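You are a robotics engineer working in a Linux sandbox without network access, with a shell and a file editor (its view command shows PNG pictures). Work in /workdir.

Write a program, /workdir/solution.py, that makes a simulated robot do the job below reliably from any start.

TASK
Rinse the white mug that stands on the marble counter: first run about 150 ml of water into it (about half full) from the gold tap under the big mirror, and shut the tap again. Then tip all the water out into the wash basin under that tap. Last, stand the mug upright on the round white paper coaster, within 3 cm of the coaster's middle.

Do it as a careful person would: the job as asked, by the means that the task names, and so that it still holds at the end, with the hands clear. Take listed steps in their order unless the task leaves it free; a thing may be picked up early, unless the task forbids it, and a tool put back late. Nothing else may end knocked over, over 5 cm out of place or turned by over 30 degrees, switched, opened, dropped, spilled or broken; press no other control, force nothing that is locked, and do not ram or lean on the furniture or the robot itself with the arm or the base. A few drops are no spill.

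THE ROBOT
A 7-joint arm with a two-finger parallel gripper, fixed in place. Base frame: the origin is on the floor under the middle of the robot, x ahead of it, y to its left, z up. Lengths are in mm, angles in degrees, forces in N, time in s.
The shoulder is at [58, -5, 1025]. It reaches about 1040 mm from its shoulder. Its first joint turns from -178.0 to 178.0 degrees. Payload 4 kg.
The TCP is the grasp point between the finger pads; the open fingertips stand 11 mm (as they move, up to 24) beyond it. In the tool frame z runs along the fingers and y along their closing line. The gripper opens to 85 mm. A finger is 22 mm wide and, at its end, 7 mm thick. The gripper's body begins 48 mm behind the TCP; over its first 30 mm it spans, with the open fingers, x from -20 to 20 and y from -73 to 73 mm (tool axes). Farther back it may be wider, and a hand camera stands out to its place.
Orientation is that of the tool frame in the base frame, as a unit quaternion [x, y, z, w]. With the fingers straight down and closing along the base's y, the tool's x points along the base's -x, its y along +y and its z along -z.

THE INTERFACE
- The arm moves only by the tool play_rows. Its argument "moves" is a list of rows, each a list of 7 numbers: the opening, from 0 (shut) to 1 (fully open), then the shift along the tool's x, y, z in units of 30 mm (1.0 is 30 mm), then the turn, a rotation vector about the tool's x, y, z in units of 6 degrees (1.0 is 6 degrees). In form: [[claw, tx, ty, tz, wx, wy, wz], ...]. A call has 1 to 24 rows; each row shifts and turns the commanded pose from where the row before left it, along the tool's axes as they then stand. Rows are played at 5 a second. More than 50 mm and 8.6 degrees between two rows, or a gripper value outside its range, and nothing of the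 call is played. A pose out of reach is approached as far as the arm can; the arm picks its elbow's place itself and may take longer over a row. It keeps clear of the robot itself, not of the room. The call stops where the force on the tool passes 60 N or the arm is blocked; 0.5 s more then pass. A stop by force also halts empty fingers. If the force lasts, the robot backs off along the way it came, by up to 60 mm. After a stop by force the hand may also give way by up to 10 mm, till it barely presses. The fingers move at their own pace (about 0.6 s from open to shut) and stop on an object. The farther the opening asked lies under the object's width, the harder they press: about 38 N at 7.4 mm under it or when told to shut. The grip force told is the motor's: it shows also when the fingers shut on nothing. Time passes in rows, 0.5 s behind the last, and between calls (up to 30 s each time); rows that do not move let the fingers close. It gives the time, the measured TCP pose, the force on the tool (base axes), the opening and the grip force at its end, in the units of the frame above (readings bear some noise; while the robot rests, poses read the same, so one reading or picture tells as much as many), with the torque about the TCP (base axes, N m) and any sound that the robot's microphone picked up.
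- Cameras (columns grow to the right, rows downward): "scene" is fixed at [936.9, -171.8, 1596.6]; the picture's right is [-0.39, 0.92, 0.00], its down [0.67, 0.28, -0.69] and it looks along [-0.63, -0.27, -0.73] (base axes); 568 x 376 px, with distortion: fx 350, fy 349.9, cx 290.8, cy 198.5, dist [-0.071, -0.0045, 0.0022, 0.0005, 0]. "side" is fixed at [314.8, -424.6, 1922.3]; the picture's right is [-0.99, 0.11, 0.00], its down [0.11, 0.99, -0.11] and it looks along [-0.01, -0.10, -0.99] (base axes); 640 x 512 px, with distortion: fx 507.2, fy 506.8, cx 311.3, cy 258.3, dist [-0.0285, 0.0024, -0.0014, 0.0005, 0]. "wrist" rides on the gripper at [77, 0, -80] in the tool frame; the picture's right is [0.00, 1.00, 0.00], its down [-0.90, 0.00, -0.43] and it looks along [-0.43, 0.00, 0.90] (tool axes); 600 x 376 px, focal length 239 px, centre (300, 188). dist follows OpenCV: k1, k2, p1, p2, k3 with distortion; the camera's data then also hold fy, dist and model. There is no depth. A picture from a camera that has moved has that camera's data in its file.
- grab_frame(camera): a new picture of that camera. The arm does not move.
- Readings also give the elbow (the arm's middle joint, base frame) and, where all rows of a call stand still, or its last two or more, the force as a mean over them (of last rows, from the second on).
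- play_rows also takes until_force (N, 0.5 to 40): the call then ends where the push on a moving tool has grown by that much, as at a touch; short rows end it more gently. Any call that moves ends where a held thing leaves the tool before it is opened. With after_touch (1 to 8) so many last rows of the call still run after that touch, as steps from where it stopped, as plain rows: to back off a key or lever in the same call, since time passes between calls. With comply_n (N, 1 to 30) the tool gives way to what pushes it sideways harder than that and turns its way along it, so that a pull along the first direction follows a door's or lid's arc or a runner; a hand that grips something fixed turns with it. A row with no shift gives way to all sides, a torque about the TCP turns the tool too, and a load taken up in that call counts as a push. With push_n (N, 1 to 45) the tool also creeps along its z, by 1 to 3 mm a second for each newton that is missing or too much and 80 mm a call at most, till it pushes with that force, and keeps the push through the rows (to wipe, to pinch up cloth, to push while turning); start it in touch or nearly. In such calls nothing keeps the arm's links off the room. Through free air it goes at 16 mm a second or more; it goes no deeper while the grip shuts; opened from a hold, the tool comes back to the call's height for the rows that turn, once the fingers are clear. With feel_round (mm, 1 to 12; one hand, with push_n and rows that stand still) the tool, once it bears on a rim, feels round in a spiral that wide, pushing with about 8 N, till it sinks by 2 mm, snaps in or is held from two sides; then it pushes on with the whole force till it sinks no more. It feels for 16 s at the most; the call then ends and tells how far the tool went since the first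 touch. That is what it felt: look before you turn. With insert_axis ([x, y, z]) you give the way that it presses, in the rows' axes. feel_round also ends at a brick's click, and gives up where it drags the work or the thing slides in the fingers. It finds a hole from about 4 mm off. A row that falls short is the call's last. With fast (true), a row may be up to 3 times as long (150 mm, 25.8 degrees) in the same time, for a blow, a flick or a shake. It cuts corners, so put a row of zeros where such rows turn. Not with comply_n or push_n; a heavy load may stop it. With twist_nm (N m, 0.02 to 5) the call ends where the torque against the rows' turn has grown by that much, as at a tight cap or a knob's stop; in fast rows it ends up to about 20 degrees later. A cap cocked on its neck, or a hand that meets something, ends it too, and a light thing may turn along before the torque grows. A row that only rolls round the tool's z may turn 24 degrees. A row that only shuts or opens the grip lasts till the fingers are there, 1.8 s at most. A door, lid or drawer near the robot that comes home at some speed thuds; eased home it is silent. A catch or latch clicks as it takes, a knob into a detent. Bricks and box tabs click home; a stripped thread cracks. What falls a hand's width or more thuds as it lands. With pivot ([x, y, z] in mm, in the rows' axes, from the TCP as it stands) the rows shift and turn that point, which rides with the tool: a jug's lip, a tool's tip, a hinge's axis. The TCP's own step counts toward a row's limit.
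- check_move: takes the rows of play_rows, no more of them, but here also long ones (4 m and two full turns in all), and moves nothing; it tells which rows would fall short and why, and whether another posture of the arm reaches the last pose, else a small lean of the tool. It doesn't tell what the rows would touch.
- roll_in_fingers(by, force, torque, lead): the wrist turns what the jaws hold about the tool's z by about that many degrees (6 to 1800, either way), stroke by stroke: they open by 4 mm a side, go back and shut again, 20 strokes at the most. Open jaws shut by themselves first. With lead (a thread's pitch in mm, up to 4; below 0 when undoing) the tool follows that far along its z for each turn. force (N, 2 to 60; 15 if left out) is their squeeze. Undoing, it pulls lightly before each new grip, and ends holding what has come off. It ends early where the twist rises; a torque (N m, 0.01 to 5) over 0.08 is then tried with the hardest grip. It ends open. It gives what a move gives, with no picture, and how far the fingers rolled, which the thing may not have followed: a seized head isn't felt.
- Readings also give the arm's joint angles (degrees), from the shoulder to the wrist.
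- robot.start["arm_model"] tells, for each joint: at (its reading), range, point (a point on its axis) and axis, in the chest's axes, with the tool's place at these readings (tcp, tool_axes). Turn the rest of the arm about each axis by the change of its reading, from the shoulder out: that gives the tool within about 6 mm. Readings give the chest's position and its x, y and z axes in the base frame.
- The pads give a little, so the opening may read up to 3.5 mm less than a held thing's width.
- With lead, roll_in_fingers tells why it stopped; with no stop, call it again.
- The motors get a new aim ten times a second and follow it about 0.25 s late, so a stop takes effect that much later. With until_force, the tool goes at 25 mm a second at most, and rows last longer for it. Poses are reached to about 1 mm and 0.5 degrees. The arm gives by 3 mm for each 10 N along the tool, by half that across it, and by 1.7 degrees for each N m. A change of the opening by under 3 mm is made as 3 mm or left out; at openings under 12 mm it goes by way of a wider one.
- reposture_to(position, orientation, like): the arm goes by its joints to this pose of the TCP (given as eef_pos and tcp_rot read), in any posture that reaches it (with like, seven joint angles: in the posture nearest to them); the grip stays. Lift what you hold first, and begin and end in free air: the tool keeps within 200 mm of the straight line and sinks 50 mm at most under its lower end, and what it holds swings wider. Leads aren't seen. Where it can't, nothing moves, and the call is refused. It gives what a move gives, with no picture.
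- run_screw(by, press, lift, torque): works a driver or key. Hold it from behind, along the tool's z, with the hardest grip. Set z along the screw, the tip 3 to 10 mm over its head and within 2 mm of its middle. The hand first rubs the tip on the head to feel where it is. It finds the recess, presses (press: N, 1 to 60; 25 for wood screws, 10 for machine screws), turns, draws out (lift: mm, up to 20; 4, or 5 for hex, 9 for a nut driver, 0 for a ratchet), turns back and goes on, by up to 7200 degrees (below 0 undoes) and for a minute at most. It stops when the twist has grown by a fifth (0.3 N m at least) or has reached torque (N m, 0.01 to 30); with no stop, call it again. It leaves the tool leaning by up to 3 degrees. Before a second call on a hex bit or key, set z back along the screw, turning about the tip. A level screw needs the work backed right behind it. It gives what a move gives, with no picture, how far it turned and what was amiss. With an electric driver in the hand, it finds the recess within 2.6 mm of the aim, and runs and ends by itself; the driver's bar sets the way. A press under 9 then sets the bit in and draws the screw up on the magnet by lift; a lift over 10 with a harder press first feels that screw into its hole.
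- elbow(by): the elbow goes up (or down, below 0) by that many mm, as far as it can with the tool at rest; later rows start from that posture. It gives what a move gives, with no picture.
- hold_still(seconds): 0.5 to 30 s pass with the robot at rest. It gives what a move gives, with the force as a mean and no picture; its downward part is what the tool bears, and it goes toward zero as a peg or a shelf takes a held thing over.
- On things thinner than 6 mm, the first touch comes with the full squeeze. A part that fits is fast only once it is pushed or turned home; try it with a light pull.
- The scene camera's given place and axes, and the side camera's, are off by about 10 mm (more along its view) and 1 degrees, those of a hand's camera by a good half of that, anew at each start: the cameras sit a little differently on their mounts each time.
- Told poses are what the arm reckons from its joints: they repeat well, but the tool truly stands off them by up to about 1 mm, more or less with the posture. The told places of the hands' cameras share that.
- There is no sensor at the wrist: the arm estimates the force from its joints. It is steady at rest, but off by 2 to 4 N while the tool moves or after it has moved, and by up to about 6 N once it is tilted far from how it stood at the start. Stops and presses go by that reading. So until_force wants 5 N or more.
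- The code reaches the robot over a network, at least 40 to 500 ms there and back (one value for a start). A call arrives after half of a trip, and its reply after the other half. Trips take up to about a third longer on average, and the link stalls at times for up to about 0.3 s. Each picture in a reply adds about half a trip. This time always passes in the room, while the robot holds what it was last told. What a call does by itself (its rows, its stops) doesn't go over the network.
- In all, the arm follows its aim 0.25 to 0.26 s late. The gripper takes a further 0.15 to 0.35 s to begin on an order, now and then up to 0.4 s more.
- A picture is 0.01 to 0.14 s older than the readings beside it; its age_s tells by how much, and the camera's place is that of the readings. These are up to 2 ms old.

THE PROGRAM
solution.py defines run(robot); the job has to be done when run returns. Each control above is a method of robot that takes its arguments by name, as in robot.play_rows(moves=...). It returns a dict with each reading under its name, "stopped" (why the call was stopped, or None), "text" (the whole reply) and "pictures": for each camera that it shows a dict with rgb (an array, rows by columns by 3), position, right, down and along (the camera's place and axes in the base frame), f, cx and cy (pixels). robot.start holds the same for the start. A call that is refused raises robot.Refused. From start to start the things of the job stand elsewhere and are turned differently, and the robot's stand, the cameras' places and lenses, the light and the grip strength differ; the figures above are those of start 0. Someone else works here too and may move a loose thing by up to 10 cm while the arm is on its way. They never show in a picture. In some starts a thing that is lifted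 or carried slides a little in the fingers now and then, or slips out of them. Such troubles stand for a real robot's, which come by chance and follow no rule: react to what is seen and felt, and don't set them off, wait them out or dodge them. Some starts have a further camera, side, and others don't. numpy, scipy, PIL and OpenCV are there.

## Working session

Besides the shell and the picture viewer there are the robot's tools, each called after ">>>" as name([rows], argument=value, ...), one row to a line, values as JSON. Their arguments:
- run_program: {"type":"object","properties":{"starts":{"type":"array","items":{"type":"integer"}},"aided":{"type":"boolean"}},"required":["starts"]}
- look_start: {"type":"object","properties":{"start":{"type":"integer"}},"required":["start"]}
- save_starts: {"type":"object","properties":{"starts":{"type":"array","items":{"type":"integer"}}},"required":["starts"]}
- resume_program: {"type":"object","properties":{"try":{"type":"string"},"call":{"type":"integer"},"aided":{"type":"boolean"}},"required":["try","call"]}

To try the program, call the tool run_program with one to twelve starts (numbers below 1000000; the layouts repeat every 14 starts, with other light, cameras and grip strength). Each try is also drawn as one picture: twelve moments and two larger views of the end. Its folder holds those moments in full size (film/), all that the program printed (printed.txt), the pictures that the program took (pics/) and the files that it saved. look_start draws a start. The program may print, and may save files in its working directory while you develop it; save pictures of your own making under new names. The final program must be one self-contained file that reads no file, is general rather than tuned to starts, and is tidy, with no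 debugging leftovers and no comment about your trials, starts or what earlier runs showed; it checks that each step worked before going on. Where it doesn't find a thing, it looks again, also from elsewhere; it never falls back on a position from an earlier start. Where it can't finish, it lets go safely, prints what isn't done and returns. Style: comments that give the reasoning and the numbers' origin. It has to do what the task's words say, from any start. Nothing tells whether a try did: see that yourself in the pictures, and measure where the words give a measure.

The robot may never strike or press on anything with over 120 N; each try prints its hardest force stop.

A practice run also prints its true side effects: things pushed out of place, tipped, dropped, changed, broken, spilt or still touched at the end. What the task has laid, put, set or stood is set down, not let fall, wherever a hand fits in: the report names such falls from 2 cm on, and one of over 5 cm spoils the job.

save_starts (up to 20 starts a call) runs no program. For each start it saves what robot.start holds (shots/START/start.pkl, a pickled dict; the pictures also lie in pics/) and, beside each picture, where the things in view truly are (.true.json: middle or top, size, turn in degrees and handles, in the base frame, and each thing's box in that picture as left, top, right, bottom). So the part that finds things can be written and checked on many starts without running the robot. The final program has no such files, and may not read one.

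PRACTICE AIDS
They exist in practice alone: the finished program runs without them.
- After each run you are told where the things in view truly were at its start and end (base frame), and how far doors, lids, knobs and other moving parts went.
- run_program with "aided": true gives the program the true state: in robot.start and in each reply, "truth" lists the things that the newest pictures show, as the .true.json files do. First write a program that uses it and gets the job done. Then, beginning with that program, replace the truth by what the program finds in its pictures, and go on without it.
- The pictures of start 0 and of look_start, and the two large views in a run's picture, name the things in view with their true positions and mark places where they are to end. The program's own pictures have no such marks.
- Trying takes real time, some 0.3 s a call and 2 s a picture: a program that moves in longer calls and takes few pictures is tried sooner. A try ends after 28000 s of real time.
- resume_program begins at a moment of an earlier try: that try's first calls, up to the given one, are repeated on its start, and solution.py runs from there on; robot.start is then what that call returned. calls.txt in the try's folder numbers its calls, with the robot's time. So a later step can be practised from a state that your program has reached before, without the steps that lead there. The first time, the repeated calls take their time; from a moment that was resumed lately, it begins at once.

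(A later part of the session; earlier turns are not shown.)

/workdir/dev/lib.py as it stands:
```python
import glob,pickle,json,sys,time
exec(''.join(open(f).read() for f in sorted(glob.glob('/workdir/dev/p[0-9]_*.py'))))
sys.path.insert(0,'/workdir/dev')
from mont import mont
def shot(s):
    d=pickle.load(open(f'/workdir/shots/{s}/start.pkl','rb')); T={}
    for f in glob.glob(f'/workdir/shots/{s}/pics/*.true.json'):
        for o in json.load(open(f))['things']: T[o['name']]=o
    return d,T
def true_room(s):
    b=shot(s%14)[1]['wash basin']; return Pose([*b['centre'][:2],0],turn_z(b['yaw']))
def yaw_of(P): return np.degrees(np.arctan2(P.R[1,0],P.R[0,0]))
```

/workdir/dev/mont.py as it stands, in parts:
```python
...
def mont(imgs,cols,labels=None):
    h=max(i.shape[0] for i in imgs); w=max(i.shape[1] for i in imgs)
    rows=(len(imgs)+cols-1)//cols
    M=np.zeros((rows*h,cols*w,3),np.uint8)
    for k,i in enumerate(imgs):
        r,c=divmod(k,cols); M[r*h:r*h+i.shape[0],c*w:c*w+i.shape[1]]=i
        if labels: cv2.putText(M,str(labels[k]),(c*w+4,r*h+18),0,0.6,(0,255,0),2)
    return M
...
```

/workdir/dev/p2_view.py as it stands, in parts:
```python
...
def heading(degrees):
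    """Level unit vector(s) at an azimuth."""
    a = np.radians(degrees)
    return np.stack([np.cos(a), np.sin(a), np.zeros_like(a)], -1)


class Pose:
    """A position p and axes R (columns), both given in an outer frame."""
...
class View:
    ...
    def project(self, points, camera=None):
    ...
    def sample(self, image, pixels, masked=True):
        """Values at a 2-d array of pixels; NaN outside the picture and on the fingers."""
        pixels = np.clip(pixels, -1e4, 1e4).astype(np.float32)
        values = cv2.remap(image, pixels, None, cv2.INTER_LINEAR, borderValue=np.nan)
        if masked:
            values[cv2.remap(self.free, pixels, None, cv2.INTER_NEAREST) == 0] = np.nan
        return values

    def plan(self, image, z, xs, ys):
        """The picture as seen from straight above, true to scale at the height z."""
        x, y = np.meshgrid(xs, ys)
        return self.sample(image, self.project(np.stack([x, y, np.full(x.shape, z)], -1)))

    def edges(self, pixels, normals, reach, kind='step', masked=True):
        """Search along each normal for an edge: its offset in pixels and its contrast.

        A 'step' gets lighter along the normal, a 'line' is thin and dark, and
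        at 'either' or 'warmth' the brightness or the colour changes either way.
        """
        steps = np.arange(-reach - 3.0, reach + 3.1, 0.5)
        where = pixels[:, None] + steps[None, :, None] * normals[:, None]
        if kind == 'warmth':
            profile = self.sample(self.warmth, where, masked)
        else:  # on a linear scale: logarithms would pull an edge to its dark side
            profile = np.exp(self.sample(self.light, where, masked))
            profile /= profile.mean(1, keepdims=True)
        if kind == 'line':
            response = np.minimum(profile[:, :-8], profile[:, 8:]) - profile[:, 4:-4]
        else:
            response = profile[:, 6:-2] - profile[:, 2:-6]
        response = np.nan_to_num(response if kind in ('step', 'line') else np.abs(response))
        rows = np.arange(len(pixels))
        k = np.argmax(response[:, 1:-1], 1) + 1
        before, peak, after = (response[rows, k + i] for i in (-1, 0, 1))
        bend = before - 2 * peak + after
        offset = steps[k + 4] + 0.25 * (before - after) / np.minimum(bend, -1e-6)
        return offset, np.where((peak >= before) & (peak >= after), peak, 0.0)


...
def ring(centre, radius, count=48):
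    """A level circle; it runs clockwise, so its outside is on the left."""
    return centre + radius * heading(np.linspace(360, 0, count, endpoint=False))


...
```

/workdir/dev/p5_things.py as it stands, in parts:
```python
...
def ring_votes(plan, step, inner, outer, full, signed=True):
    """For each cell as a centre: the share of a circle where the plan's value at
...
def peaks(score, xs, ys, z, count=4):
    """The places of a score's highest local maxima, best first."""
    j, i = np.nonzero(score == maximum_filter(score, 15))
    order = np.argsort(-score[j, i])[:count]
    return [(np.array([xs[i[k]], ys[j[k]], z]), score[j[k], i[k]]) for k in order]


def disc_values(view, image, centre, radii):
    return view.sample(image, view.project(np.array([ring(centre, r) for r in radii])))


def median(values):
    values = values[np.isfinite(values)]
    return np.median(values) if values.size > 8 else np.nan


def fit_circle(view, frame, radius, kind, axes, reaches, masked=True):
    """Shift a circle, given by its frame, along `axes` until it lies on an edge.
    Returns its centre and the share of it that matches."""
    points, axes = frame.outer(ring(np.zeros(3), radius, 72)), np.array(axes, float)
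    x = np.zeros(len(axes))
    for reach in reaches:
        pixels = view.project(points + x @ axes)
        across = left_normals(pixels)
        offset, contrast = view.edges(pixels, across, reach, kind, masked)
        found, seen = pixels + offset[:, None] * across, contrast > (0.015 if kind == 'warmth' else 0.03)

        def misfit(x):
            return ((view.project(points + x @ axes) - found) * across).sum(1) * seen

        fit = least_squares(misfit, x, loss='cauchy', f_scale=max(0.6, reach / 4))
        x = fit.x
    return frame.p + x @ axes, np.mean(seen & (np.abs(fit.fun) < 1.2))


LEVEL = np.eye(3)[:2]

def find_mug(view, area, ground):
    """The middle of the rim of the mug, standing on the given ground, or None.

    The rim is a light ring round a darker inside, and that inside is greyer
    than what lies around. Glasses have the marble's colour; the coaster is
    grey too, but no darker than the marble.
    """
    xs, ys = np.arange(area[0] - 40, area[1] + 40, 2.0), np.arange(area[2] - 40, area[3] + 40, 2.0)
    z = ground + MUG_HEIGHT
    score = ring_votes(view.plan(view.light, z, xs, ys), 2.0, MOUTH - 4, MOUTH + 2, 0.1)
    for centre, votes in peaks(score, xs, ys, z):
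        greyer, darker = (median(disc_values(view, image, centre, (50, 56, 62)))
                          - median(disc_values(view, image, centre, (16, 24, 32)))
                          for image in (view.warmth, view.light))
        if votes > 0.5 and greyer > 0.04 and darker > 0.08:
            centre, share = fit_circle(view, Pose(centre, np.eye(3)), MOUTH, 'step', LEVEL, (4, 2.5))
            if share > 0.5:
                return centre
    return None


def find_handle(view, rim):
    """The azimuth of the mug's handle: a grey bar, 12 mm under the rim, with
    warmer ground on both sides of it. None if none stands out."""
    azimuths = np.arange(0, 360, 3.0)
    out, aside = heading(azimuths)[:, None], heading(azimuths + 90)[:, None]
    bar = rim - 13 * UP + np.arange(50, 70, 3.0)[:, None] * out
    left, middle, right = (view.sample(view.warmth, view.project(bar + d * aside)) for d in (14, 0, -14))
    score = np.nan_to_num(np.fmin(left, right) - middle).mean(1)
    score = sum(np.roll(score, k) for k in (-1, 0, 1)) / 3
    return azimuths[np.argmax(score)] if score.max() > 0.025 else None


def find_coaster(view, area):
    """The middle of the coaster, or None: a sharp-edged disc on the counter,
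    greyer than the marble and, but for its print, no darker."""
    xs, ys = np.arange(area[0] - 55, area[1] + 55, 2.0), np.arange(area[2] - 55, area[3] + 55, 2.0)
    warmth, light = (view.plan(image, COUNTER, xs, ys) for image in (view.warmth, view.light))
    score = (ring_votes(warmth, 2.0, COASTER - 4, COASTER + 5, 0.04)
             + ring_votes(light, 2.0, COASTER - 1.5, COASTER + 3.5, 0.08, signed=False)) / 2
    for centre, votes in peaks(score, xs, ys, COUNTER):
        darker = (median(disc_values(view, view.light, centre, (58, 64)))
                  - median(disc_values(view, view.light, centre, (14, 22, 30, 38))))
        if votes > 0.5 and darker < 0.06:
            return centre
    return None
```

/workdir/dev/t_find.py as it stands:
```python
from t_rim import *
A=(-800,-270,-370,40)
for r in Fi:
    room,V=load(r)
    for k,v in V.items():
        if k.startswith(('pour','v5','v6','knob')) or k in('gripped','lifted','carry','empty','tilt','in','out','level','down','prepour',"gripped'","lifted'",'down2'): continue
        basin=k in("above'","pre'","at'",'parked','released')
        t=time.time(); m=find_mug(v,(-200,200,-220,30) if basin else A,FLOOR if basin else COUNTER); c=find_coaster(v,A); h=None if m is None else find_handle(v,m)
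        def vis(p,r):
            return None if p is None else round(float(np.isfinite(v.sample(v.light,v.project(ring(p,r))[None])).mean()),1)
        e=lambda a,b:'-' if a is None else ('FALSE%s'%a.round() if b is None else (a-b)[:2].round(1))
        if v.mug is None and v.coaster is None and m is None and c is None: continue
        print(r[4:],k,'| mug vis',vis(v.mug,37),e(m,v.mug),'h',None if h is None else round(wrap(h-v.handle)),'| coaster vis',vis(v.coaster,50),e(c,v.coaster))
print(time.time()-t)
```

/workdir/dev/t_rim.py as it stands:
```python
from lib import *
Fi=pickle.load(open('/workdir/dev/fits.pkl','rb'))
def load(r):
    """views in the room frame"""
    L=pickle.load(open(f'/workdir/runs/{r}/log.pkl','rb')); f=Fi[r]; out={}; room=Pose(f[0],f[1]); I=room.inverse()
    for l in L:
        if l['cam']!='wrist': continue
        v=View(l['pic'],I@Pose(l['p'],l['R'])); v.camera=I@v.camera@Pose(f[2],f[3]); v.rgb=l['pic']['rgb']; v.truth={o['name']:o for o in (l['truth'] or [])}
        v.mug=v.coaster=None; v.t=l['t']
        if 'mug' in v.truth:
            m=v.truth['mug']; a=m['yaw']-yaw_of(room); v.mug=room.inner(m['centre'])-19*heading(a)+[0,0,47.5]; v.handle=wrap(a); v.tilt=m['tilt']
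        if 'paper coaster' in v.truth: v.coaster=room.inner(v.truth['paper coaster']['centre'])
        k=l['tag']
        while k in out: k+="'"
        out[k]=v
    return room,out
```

View /workdir/view/a.png

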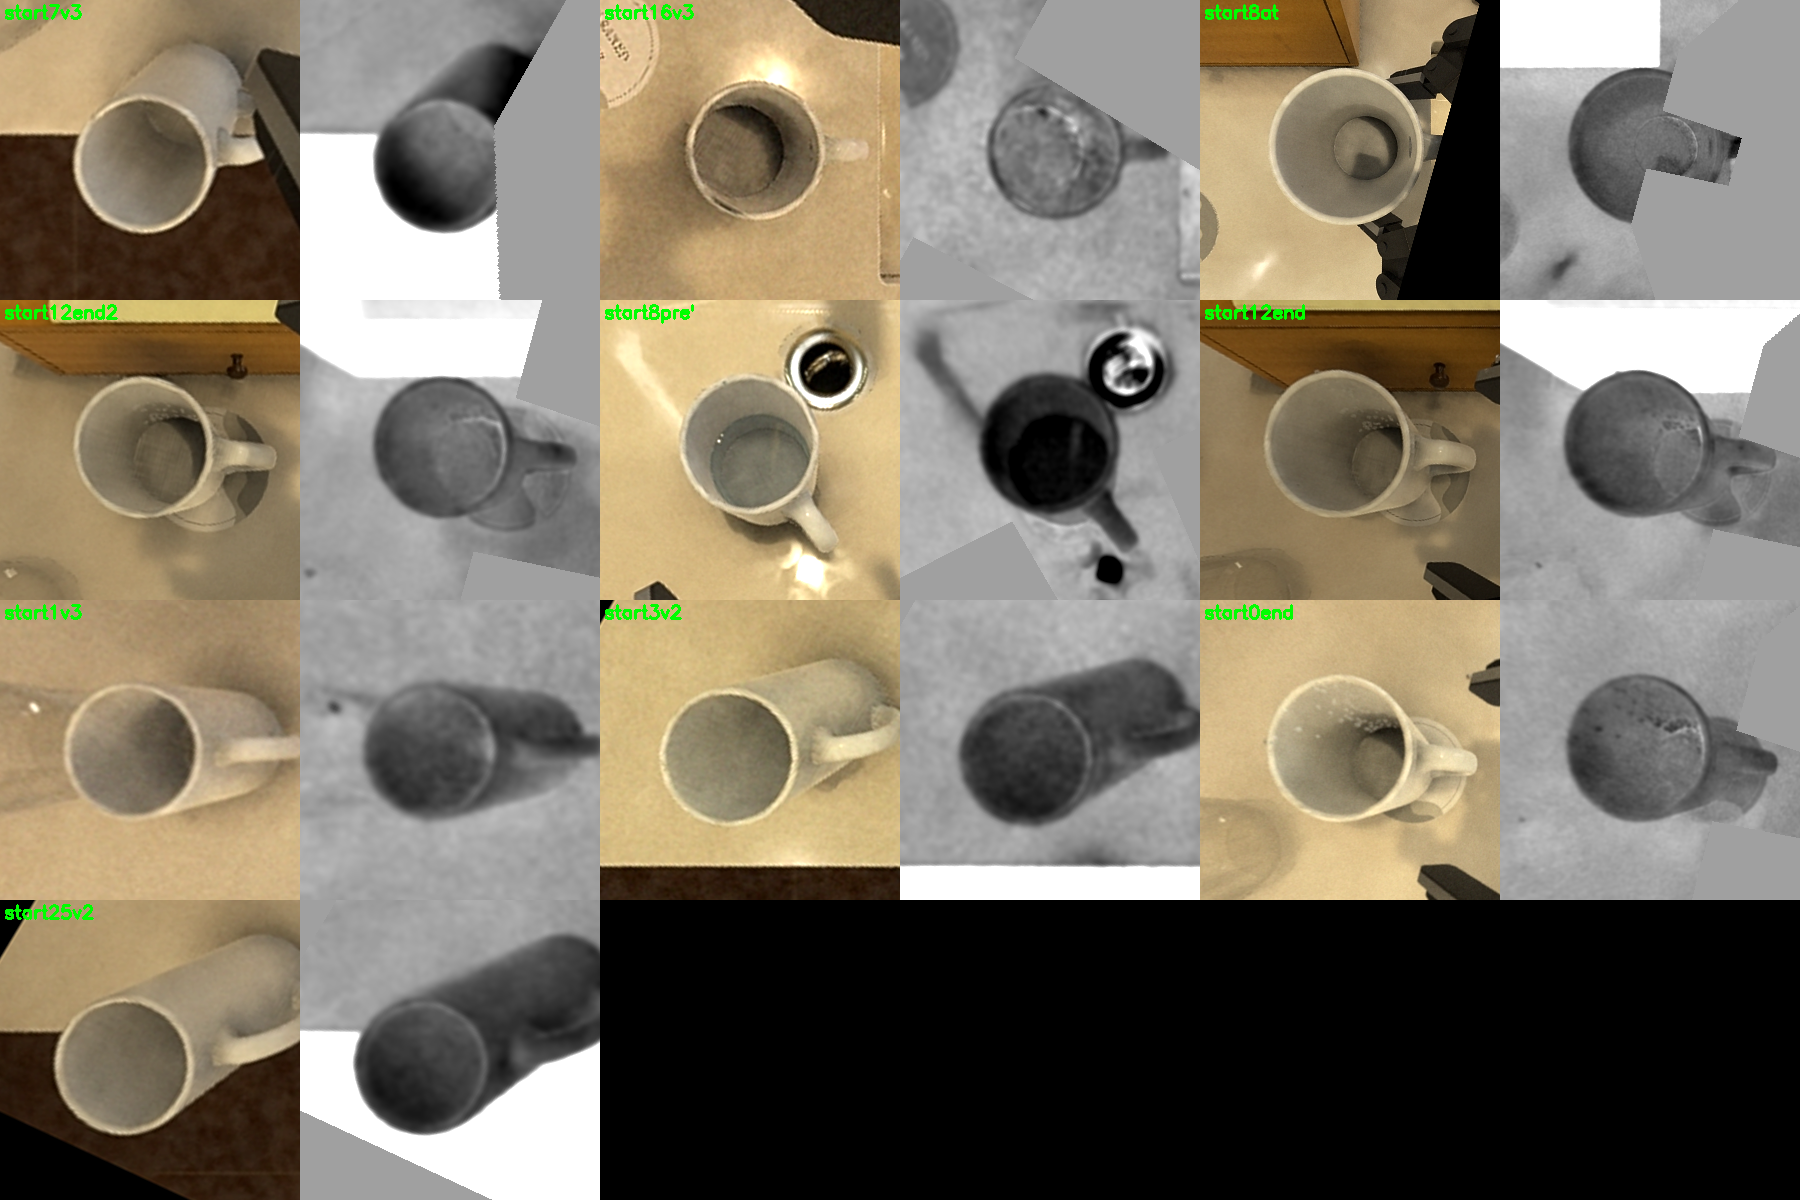

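```bash
cd /workdir/dev && python3 - <<'E'
s=open('p5_things.py').read()
a=s.index('def find_mug'); b=s.index('def find_coaster')
s=s[:a]+'''def find_mug(view, area, ground):
    """The middle of the rim of the mug, standing on the given ground, or None.

    The rim is a light ring round a darker inside, and that inside is greyer
    than what lies around. Glasses have the marble's colour, and the coaster
    is as light inside as at its edge.
    """
    xs, ys = np.arange(area[0] - 40, area[1] + 40, 2.0), np.arange(area[2] - 40, area[3] + 40, 2.0)
    z = ground + MUG_HEIGHT
    score = ring_votes(view.plan(view.light, z, xs, ys), 2.0, MOUTH - 4, MOUTH + 2, 0.1)
    best, best_share = None, 0.6
    for centre, votes in peaks(score, xs, ys, z):
        if votes > 0.5:
            centre, share = fit_circle(view, Pose(centre, np.eye(3)), MOUTH, 'step', LEVEL, (4, 2.5))
            greyer = view.around(view.warmth, centre, 50, 62) - view.around(view.warmth, centre, 16, 32)
            darker = view.around(view.light, centre, 38, 39) - view.around(view.light, centre, 16, 32)
            if share > best_share and greyer > 0.04 and darker > 0.12:
                best, best_share = centre, share
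    return best


def find_handle(view, rim):
    """The azimuth of the mug's handle, or None. From above, it is a bar 14 mm
    wide, as light as the rim and greyer than the ground on both its sides."""
    azimuths = np.arange(0, 360, 3.0)
    out, aside = heading(azimuths)[:, None], heading(azimuths + 90)[:, None]
    bar = rim - 14 * UP + np.arange(50, 70, 2.0)[:, None] * out
    left, middle, right = (view.project(bar + d * aside) for d in (13, 0, -13))
    grey = view.sample(view.warmth, middle)
    sides = [np.clip((view.sample(view.warmth, side) - grey) / 0.06, -1, 1) for side in (left, right)]
    alike = ((view.sample(view.light, middle) > view.around(view.light, rim, 38, 39) - 0.25)
             & (grey < view.around(view.warmth, rim, 37, 38) + 0.05))
    score = np.nan_to_num(np.minimum(*sides) * alike).mean(1)
    score = sum(np.roll(score, k) for k in (-1, 0, 1)) / 3
    return azimuths[np.argmax(score)] if score.max() > 0.3 else None


'''+s[b:]
a=s.index('def disc_values'); b=s.index('def fit_circle'); s=s[:a]+s[b:]
s=s.replace("count=4","count=8").replace("maximum_filter(score, 15)","maximum_filter(score, 5)")
s=s.replace('''        darker = (median(disc_values(view, view.light, centre, (58, 64)))
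                  - median(disc_values(view, view.light, centre, (14, 22, 30, 38))))
''','''        darker = view.around(view.light, centre, 56, 64) - view.around(view.light, centre, 10, 38)
''')
open('p5_things.py','w').write(s)
s=open('p2_view.py').read()
s=s.replace('''    def edges(self''','''    def around(self, image, centre, inner, outer):
        """The median over a level ring between two radii; NaN if it is out of sight."""
        values = self.sample(image, self.project([ring(centre, r) for r in np.linspace(inner, outer, 4)]))
        values = values[np.isfinite(values)]
        return np.median(values) if values.size > 16 else np.nan

    def edges(self''')
open('p2_view.py','w').write(s)
E
python3 t_find.py | cut -d'|' -f1,2 | grep -v 'vis 0.0 -' | paste - - | column -t -s$'\t'
cat > t_x.py <<'E'
from t_rim import *
# inner circles from two views
for r in ('007_start0','007_start12'):
    room,V=load(r)
    for what,tags in (('floor',('above','pre','at')),('water',("above'","pre'","at'"))):
        if r[-2:]=='12' and what=='floor': tags=('above','at')
        obs=[]
        for t in tags:
            v=V[t]; c=v.mug.copy(); c,sh=fit_circle(v,Pose(c,np.eye(3)),MOUTH,'step',LEVEL,(8,4,2.5),False); obs.append((v,c))
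        D=np.arange(20,100,1.); Rr=np.arange(26,39,.5); S=np.zeros((len(D),len(Rr)))
        for v,c in obs:
            for i,d in enumerate(D):
                for j,q in enumerate(Rr):
                    P=ring(c-d*UP,q); e=v.camera.p; at=e+(P-e)*((c[2]-e[2])/(P[:,2:]-e[2])); ok=np.linalg.norm(at-c,axis=1)<MOUTH-2
                    a,b=(v.sample(v.light if what=='floor' else v.warmth,v.project(ring(c-d*UP,q+k))[None],False)[0] for k in(-.7,.7))
                    S[i,j]+=np.nansum(np.clip((b-a)/(.1 if what=='floor' else .05),-1,1)*ok)/48
        i,j=np.unravel_index(S.argmax(),S.shape); print(r,what,D[i],Rr[j],S.max().round(2))
E
python3 t_x.py; grep -B3 -A8 -h weigh ../runs/007_start0/printed.txt | cut -c1-60 | head -20
```

```text
007_start0 floor 35.0 29.5 1.66
007_start0 water 44.0 34.5 1.65
007_start12 floor 72.0 32.5 1.3
007_start12 water 49.0 34.0 1.6
go [1.4 0.5 0.6] t 55.1 [109.0, -570.8, 800.6] F [-0.4, 1.7,
MUG tilt [110.0, -577.0, 791.0] rel [-7.  4.  8.] 149.0 23 w
go [-0.3  0.6 -0.4] t 57.3 [164.3, -626.9, 799.6] F [-0.6, 3
weigh 59.0 [-0.5, 2.95, -6.96]
weigh 60.7 [-0.51, 2.97, -7.2]
weigh 62.4 [-0.53, 2.97, -7.43]
weigh 64.1 [-0.55, 2.96, -7.64]
weigh 65.8 [-0.56, 2.96, -7.91]
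MUG in [165.0, -633.0, 791.0] rel [-6.  4.  8.] 149.0 23 w 7
go [-0.   0.5  0.5] t 68.0 [107.6, -570.8, 800.5] F [-0.2, 3
MUG out [108.0, -577.0, 792.0] rel [-6.  4.  7.] 149.0 23 w 
go [ 0.1 -0.3  0.6] t 69.8 [107.7, -571.6, 800.6] F [-0.2, 1
MUG level [106.0, -575.0, 790.0] rel [-7.  4.  8.] 148.0 0 w
go [-0.2  0.4  0.5] t 71.6 [210.8, -498.6, 790.5] F [0.9, 1.
go [ 0.1  0.6 12.3] t 74.8 [211.1, -498.4, 737.3] F [-0.1, 3
MUG down [209.0, -503.0, 728.0] rel [-5.  5.  8.] 148.0 0 w 
--
MUG pour120 [222.0, -515.0, 839.0] rel [-6.  3.  8.] 87.0 99
go [-0.3 -0.6  0.5] t 141.5 [210.7, -514.6, 840.5] F [-1.0, 
MUG pour150 [221.0, -517.0, 843.0] rel [-7.  3.  8.] 94.0 11bash: column: command not found
```

```bash
cd /workdir/dev && python3 t_find.py | cut -d'|' -f1,2 | grep -v 'vis 0.0 -' | sed 's/| mug //' | paste - - -
cat > t_x.py <<'E'
from t_rim import *
ims=[];labs=[]
for r,t in (('007_start0','empty'),('007_start0','level'),('007_start0',"gripped'"),('007_start0','poured'),('007_start12','level'),('007_start12','poured'),('007_start8','level'),('007_start8','gripped')):
    room,V=load(r); v=V[t]
    c,sh=fit_circle(v,Pose(v.mug,np.eye(3)),MOUTH,'step',np.eye(3),(12,6,3),False); print(r,t,(c-v.mug).round(1),sh)
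    D=np.arange(10,110,.4); A=np.arange(0,360,1.2)
    P=c-D[:,None,None]*UP+34*heading(A)[None]; px=v.project(P)
    L=v.sample(v.light,px,False); W=v.sample(v.warmth,px,False)
    im=np.hstack([np.nan_to_num(L-np.nanmedian(L))*200,np.nan_to_num(W-np.nanmedian(W))*700]); im=cv2.cvtColor(np.clip(im+128,0,255).astype(np.uint8),cv2.COLOR_GRAY2BGR)
    for k in range(20,110,20): im[int((k-10)/.4),::6]=(0,0,255)
    ims.append(im); labs.append(r[4:]+t)
cv2.imwrite('../view/a.png',mont(ims,3,labs))
E
python3 t_x.py
```

```text
start1 v3 vis 1.0 [ 0.3 -0.1] h None 	start3 v1 vis 0.8 [-1.7  1. ] h 3 	start3 v2 vis 1.0 [-1.2  1. ] h None 
start3 v3 vis 0.4 - h None 	start3 v2b vis 1.0 [-1.  1.] h None 	start5 v1 vis 0.4 - h None 
start5 v2 vis 0.8 [ 0.2 -0.3] h 3 	start5 v3 vis 0.9 [ 1.7 -0.2] h 0 	start5 v2b vis 1.0 [ 0.5 -0.2] h 3 
start7 v2 vis 0.4 - h None 	start7 v3 vis 0.8 [ 1.8 -0.2] h None 	start9 v1 vis 0.7 [1.  1.4] h 9 
start9 v2 vis 0.3 - h None 	start9 v3 vis 1.0 [2.2 1. ] h None 	start9 v2b vis 0.8 [1.1 1. ] h 12 
start9 v7 vis 1.0 [ 2.5 -0.4] h 15 	start16 v1 vis 1.0 [-0.1  0.5] h 3 	start16 v2 vis 1.0 [ 0.4 -0.4] h 3 
start16 v3 vis 0.9 [ 1.6 -0.2] h None 	start16 v2b vis 1.0 [ 0.  -0.2] h 3 	start16 v7 vis 0.5 - h None 
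start22 v1 vis 1.0 [-0.5  1.5] h 6 	start22 v2 vis 1.0 [-0.2  0.8] h 6 	start22 v3 vis 0.1 - h None 
start22 v2b vis 1.0 [-0.2  0.7] h 6 	start22 v7 vis 1.0 [-1.4  0.2] h None 	start25 v2 vis 1.0 [-0.3  0. ] h None 
start25 v2b vis 0.4 - h None 	start0 s1 vis 1.0 [-0.2 -0.2] h None 	start0 s2 vis 1.0 [ 0.2 -0.5] h 0 
start0 above vis 1.0 [ 0.3 -0.7] h 0 	start0 pre vis 1.0 [ 0.9 -0.4] h 0 	start0 at vis 0.6 [ 1.  -0.1] h None 
start0 released vis 0.6 - h None 	start0 parked vis 1.0 [ 0.  -0.8] h None 	start0 above' vis 1.0 [-0.6 -0.4] h 2 
start0 pre' vis 1.0 [-0. -1.] h 2 	start0 at' vis 0.6 [ 0.6 -0.7] h None 	start0 seecoaster vis 0.6 - h None 
start0 end vis 1.0 [ 0.4 -0.7] h None 	start0 end2 vis 1.0 [ 0.2 -1.2] h 1 	start12 s1 vis 1.0 [-1.3  0.4] h None 
start12 s2 vis 1.0 [-0.2 -0. ] h 3 	start12 above vis 1.0 [-0.7 -0.3] h 0 	start12 pre vis 1.0 [11.5 -3.6] h None 
start12 at vis 0.6 - h None 	start12 released vis 0.7 - h None 	start12 parked vis 1.0 [-0.8  1.7] h 1 
start12 above' vis 1.0 [-0.6  0.6] h 1 	start12 pre' vis 1.0 [-0.7  1.3] h None 	start12 at' vis 0.6 - h None 
start12 seecoaster vis 0.7 - h None 	start12 end vis 1.0 [-1.3  1.3] h None 	start12 end2 vis 1.0 [-0.5  0.2] h -1 
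start8 s1 vis 1.0 [0.2 1.6] h 3 	start8 s2 vis 1.0 [0.3 1.3] h 0 	start8 above vis 1.0 [1.1 1.3] h 0 
start8 pre vis 1.0 [0.4 1.8] h 0 	start8 at vis 0.6 - h None 	start8 released vis 0.6 - h None 
start8 parked vis 0.8 [1.3 0.3] h None 	start8 above' vis 1.0 [1.6 0.2] h 2 	start8 pre' vis 1.0 [1.3 0.3] h 2 
start8 at' vis 1.0 [1.1 0.4] h 113 	0.1460871696472168	
007_start0 empty [ 0.5 -1.2 -0.4] 0.9166666666666666
007_start0 level [ 0.8 -0.7 -0.1] 0.8333333333333334
007_start0 gripped' [ 0.5 -1.6  0.3] 0.875
007_start0 poured [ 0.6 -1.  -0. ] 0.8472222222222222
007_start12 level [-0.5  1.  -0.9] 1.0
007_start12 poured [-0.8  0.5  0.4] 0.9444444444444444
007_start8 level [ 1.   0.9 -0.9] 0.9722222222222222
007_start8 gripped [0.4 1.9 0.5] 0.9583333333333334
```

View /workdir/view/a.png

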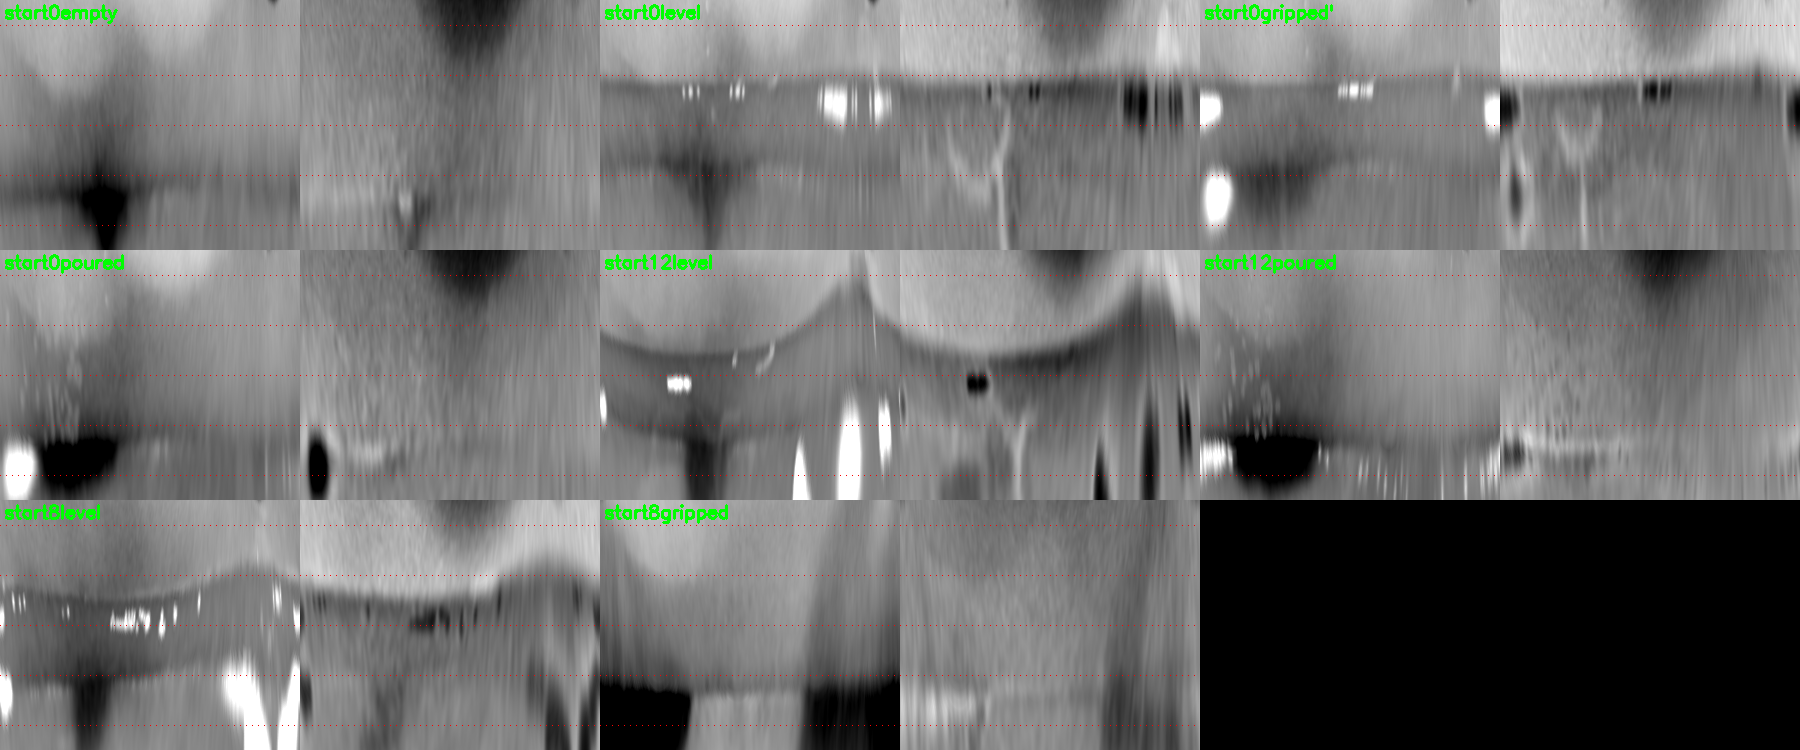

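```bash
cd /workdir/dev
cat t_rough.py sum_rough.py; ls /tmp/*.pkl /tmp/*.txt 2>/dev/null
```

```text
from lib import *
for s in range(int(sys.argv[1]),int(sys.argv[2])):
    d,T=shot(s); tr=true_room(s); t=time.time()
    tool=Pose(d['eef_pos'],Rotation.from_quat(d['tcp_rot']).as_matrix())
    S={c:basin_scores(View(p,tool if c=='wrist' else None)) for c,p in d['pictures'].items()}
    out=f'{s}'
    for keys in (['scene'],['scene','wrist'],list(S)):
        room,sc,tot=rough_room([S[k] for k in keys]); e=tr.inner(room.p); dy=wrap(yaw_of(room)-yaw_of(tr))
        o=tr.R.T@tr.p; k=int(round(yaw_of(tr)%360/2)); 
        far=(np.abs(wrap(YAWS-yaw_of(tr)))[:,None,None]>8)|(np.abs(GRID_Y[STANDS[0]]-o[1])[None,:,None]>90)|(np.abs(GRID_X[STANDS[1]]-o[0])[None,None,:]>120)
        out+=f' | {e[0]:4.0f} {e[1]:4.0f} {dy:3.0f} {sc:.1f}/{tot[far].max():.1f}'+(' BAD' if np.hypot(*e[:2])>45 or abs(dy)>3 else '')
    print(out,f'{time.time()-t:.0f}s',flush=True)
import re,numpy as np
R=np.array([[float(x) for x in re.findall(r'-?[\d.]+',l)] for f in('r1','r2') for l in open(f'../view/{f}.txt')])
for k in range(3):
    e=R[:,1+5*k:6+5*k]; print(k,np.abs(e[:,:3]).max(0),'min score',np.sort(e[:,3])[:4],'max false',e[:,4].max(),'margin',np.sort(e[:,3]-e[:,4])[:4].round(1))
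```

```bash
cd /workdir/dev && (python3 t_rough.py 0 40 > ../view/r1.txt & python3 t_rough.py 40 80 > ../view/r2.txt; wait) ; python3 sum_rough.py; grep -h BAD ../view/r1.txt ../view/r2.txt; head -5 ../view/r1.txt; tail -25 ../runs/007_start0/printed.txt | head -3; cat ../runs/007_start0/calls.txt | head -20
```

```text
0 [67. 51.  2.] min score [4.4 4.5 4.7 5. ] max false 5.6 margin [0.1 0.1 0.2 0.2]
1 [45. 38.  2.] min score [7.1 7.7 8.1 8.2] max false 8.6 margin [0.3 0.6 0.9 1.1]
2 [19. 22.  2.] min score [14.3 14.5 14.7 15.5] max false 13.1 margin [2.9 3.4 3.5 3.7]
3 |   43    8   0 6.2/4.9 |   45   10  -2 9.7/7.3 BAD |    7    8   0 16.9/11.3 6s
11 |   59  -24   0 6.5/5.0 BAD |   35  -12   0 10.1/7.9 |   13   -7   2 16.8/12.2 8s
17 |   55  -10   0 6.6/4.9 BAD |   31  -16   0 9.9/7.6 |    7  -16   0 16.9/12.0 8s
20 |    1  -51   2 6.2/5.3 BAD |   -1   -8   0 10.1/7.4 |   -1   -8   0 17.5/11.6 9s
35 |  -31   44   2 6.5/5.6 BAD |  -15   38   0 10.0/7.9 |  -18    9   2 16.5/11.9 6s
58 |   59  -20  -0 6.2/4.7 BAD |   11   -8  -0 11.1/7.7 |    5   -8  -0 17.3/11.3 9s
64 |  -67   14  -0 6.5/4.6 BAD |  -37   14  -0 10.7/8.0 |    5   14  -0 16.1/12.1 11s
66 |    9  -48   0 6.1/4.8 BAD |    9  -12   0 10.3/8.3 |    3  -12   0 17.1/12.9 7s
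69 |  -43   24   0 6.7/4.4 BAD |  -43   12   0 9.9/6.9 |  -19    6   0 16.0/11.0 10s
0 |  -31   -7   2 6.5/5.1 |  -37   -7   2 9.2/7.4 |   -3  -12   0 16.0/11.5 7s
1 |    3   -6  -1 5.7/4.4 |    3   -6  -1 8.9/7.3 |    1    3   1 15.5/11.4 9s
2 |   11  -14  -0 6.8/4.8 |   11  -14  -0 11.1/7.3 |   -1  -14  -0 18.1/11.5 9s
3 |   43    8   0 6.2/4.9 |   45   10  -2 9.7/7.3 BAD |    7    8   0 16.9/11.3 6s
4 |   -5    4   0 6.2/4.6 |   -5    4   0 10.7/7.4 |    7    4   0 17.7/11.5 6s
go [-0.6  0.2  0.1] t 129.9 [210.4, -513.8, 840.1] F [0.9, 3.4, -7.3] T [-0.68, -0.14, -0.28] w 77.1 36.9 q [-98.1, 47.7, -1.1, 129.3, 53.7, -57.6, -42.2]  
MUG pour40 [215.0, -515.0, 830.0] rel [-7.  2.  9.] 117.0 34 w 77.1 36.9
go [-0.5 -0.7 -0.6] t 133.0 [210.5, -514.7, 839.4] F [0.8, 3.0, -7.5] T [-0.65, -0.11, -0.19] w 77.1 37.0 q [-107.6, 57.1, -9.2, 129.6, 53.9, -67.2, -59.6]  
1 0.8 s play_rows
2 7.7 s reposture_to
3 7.9 s grab_frame
4 10.7 s reposture_to
5 10.9 s grab_frame
6 14.5 s reposture_to
7 14.7 s grab_frame
8 16.3 s play_rows
9 17.6 s play_rows
10 17.8 s grab_frame
11 19.2 s play_rows
12 20.5 s play_rows
13 22.6 s play_rows
14 23.9 s play_rows
15 25.6 s play_rows
16 27.1 s play_rows
17 27.4 s grab_frame
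18 37.5 s reposture_to
19 37.7 s grab_frame
20 39.4 s play_rows
```

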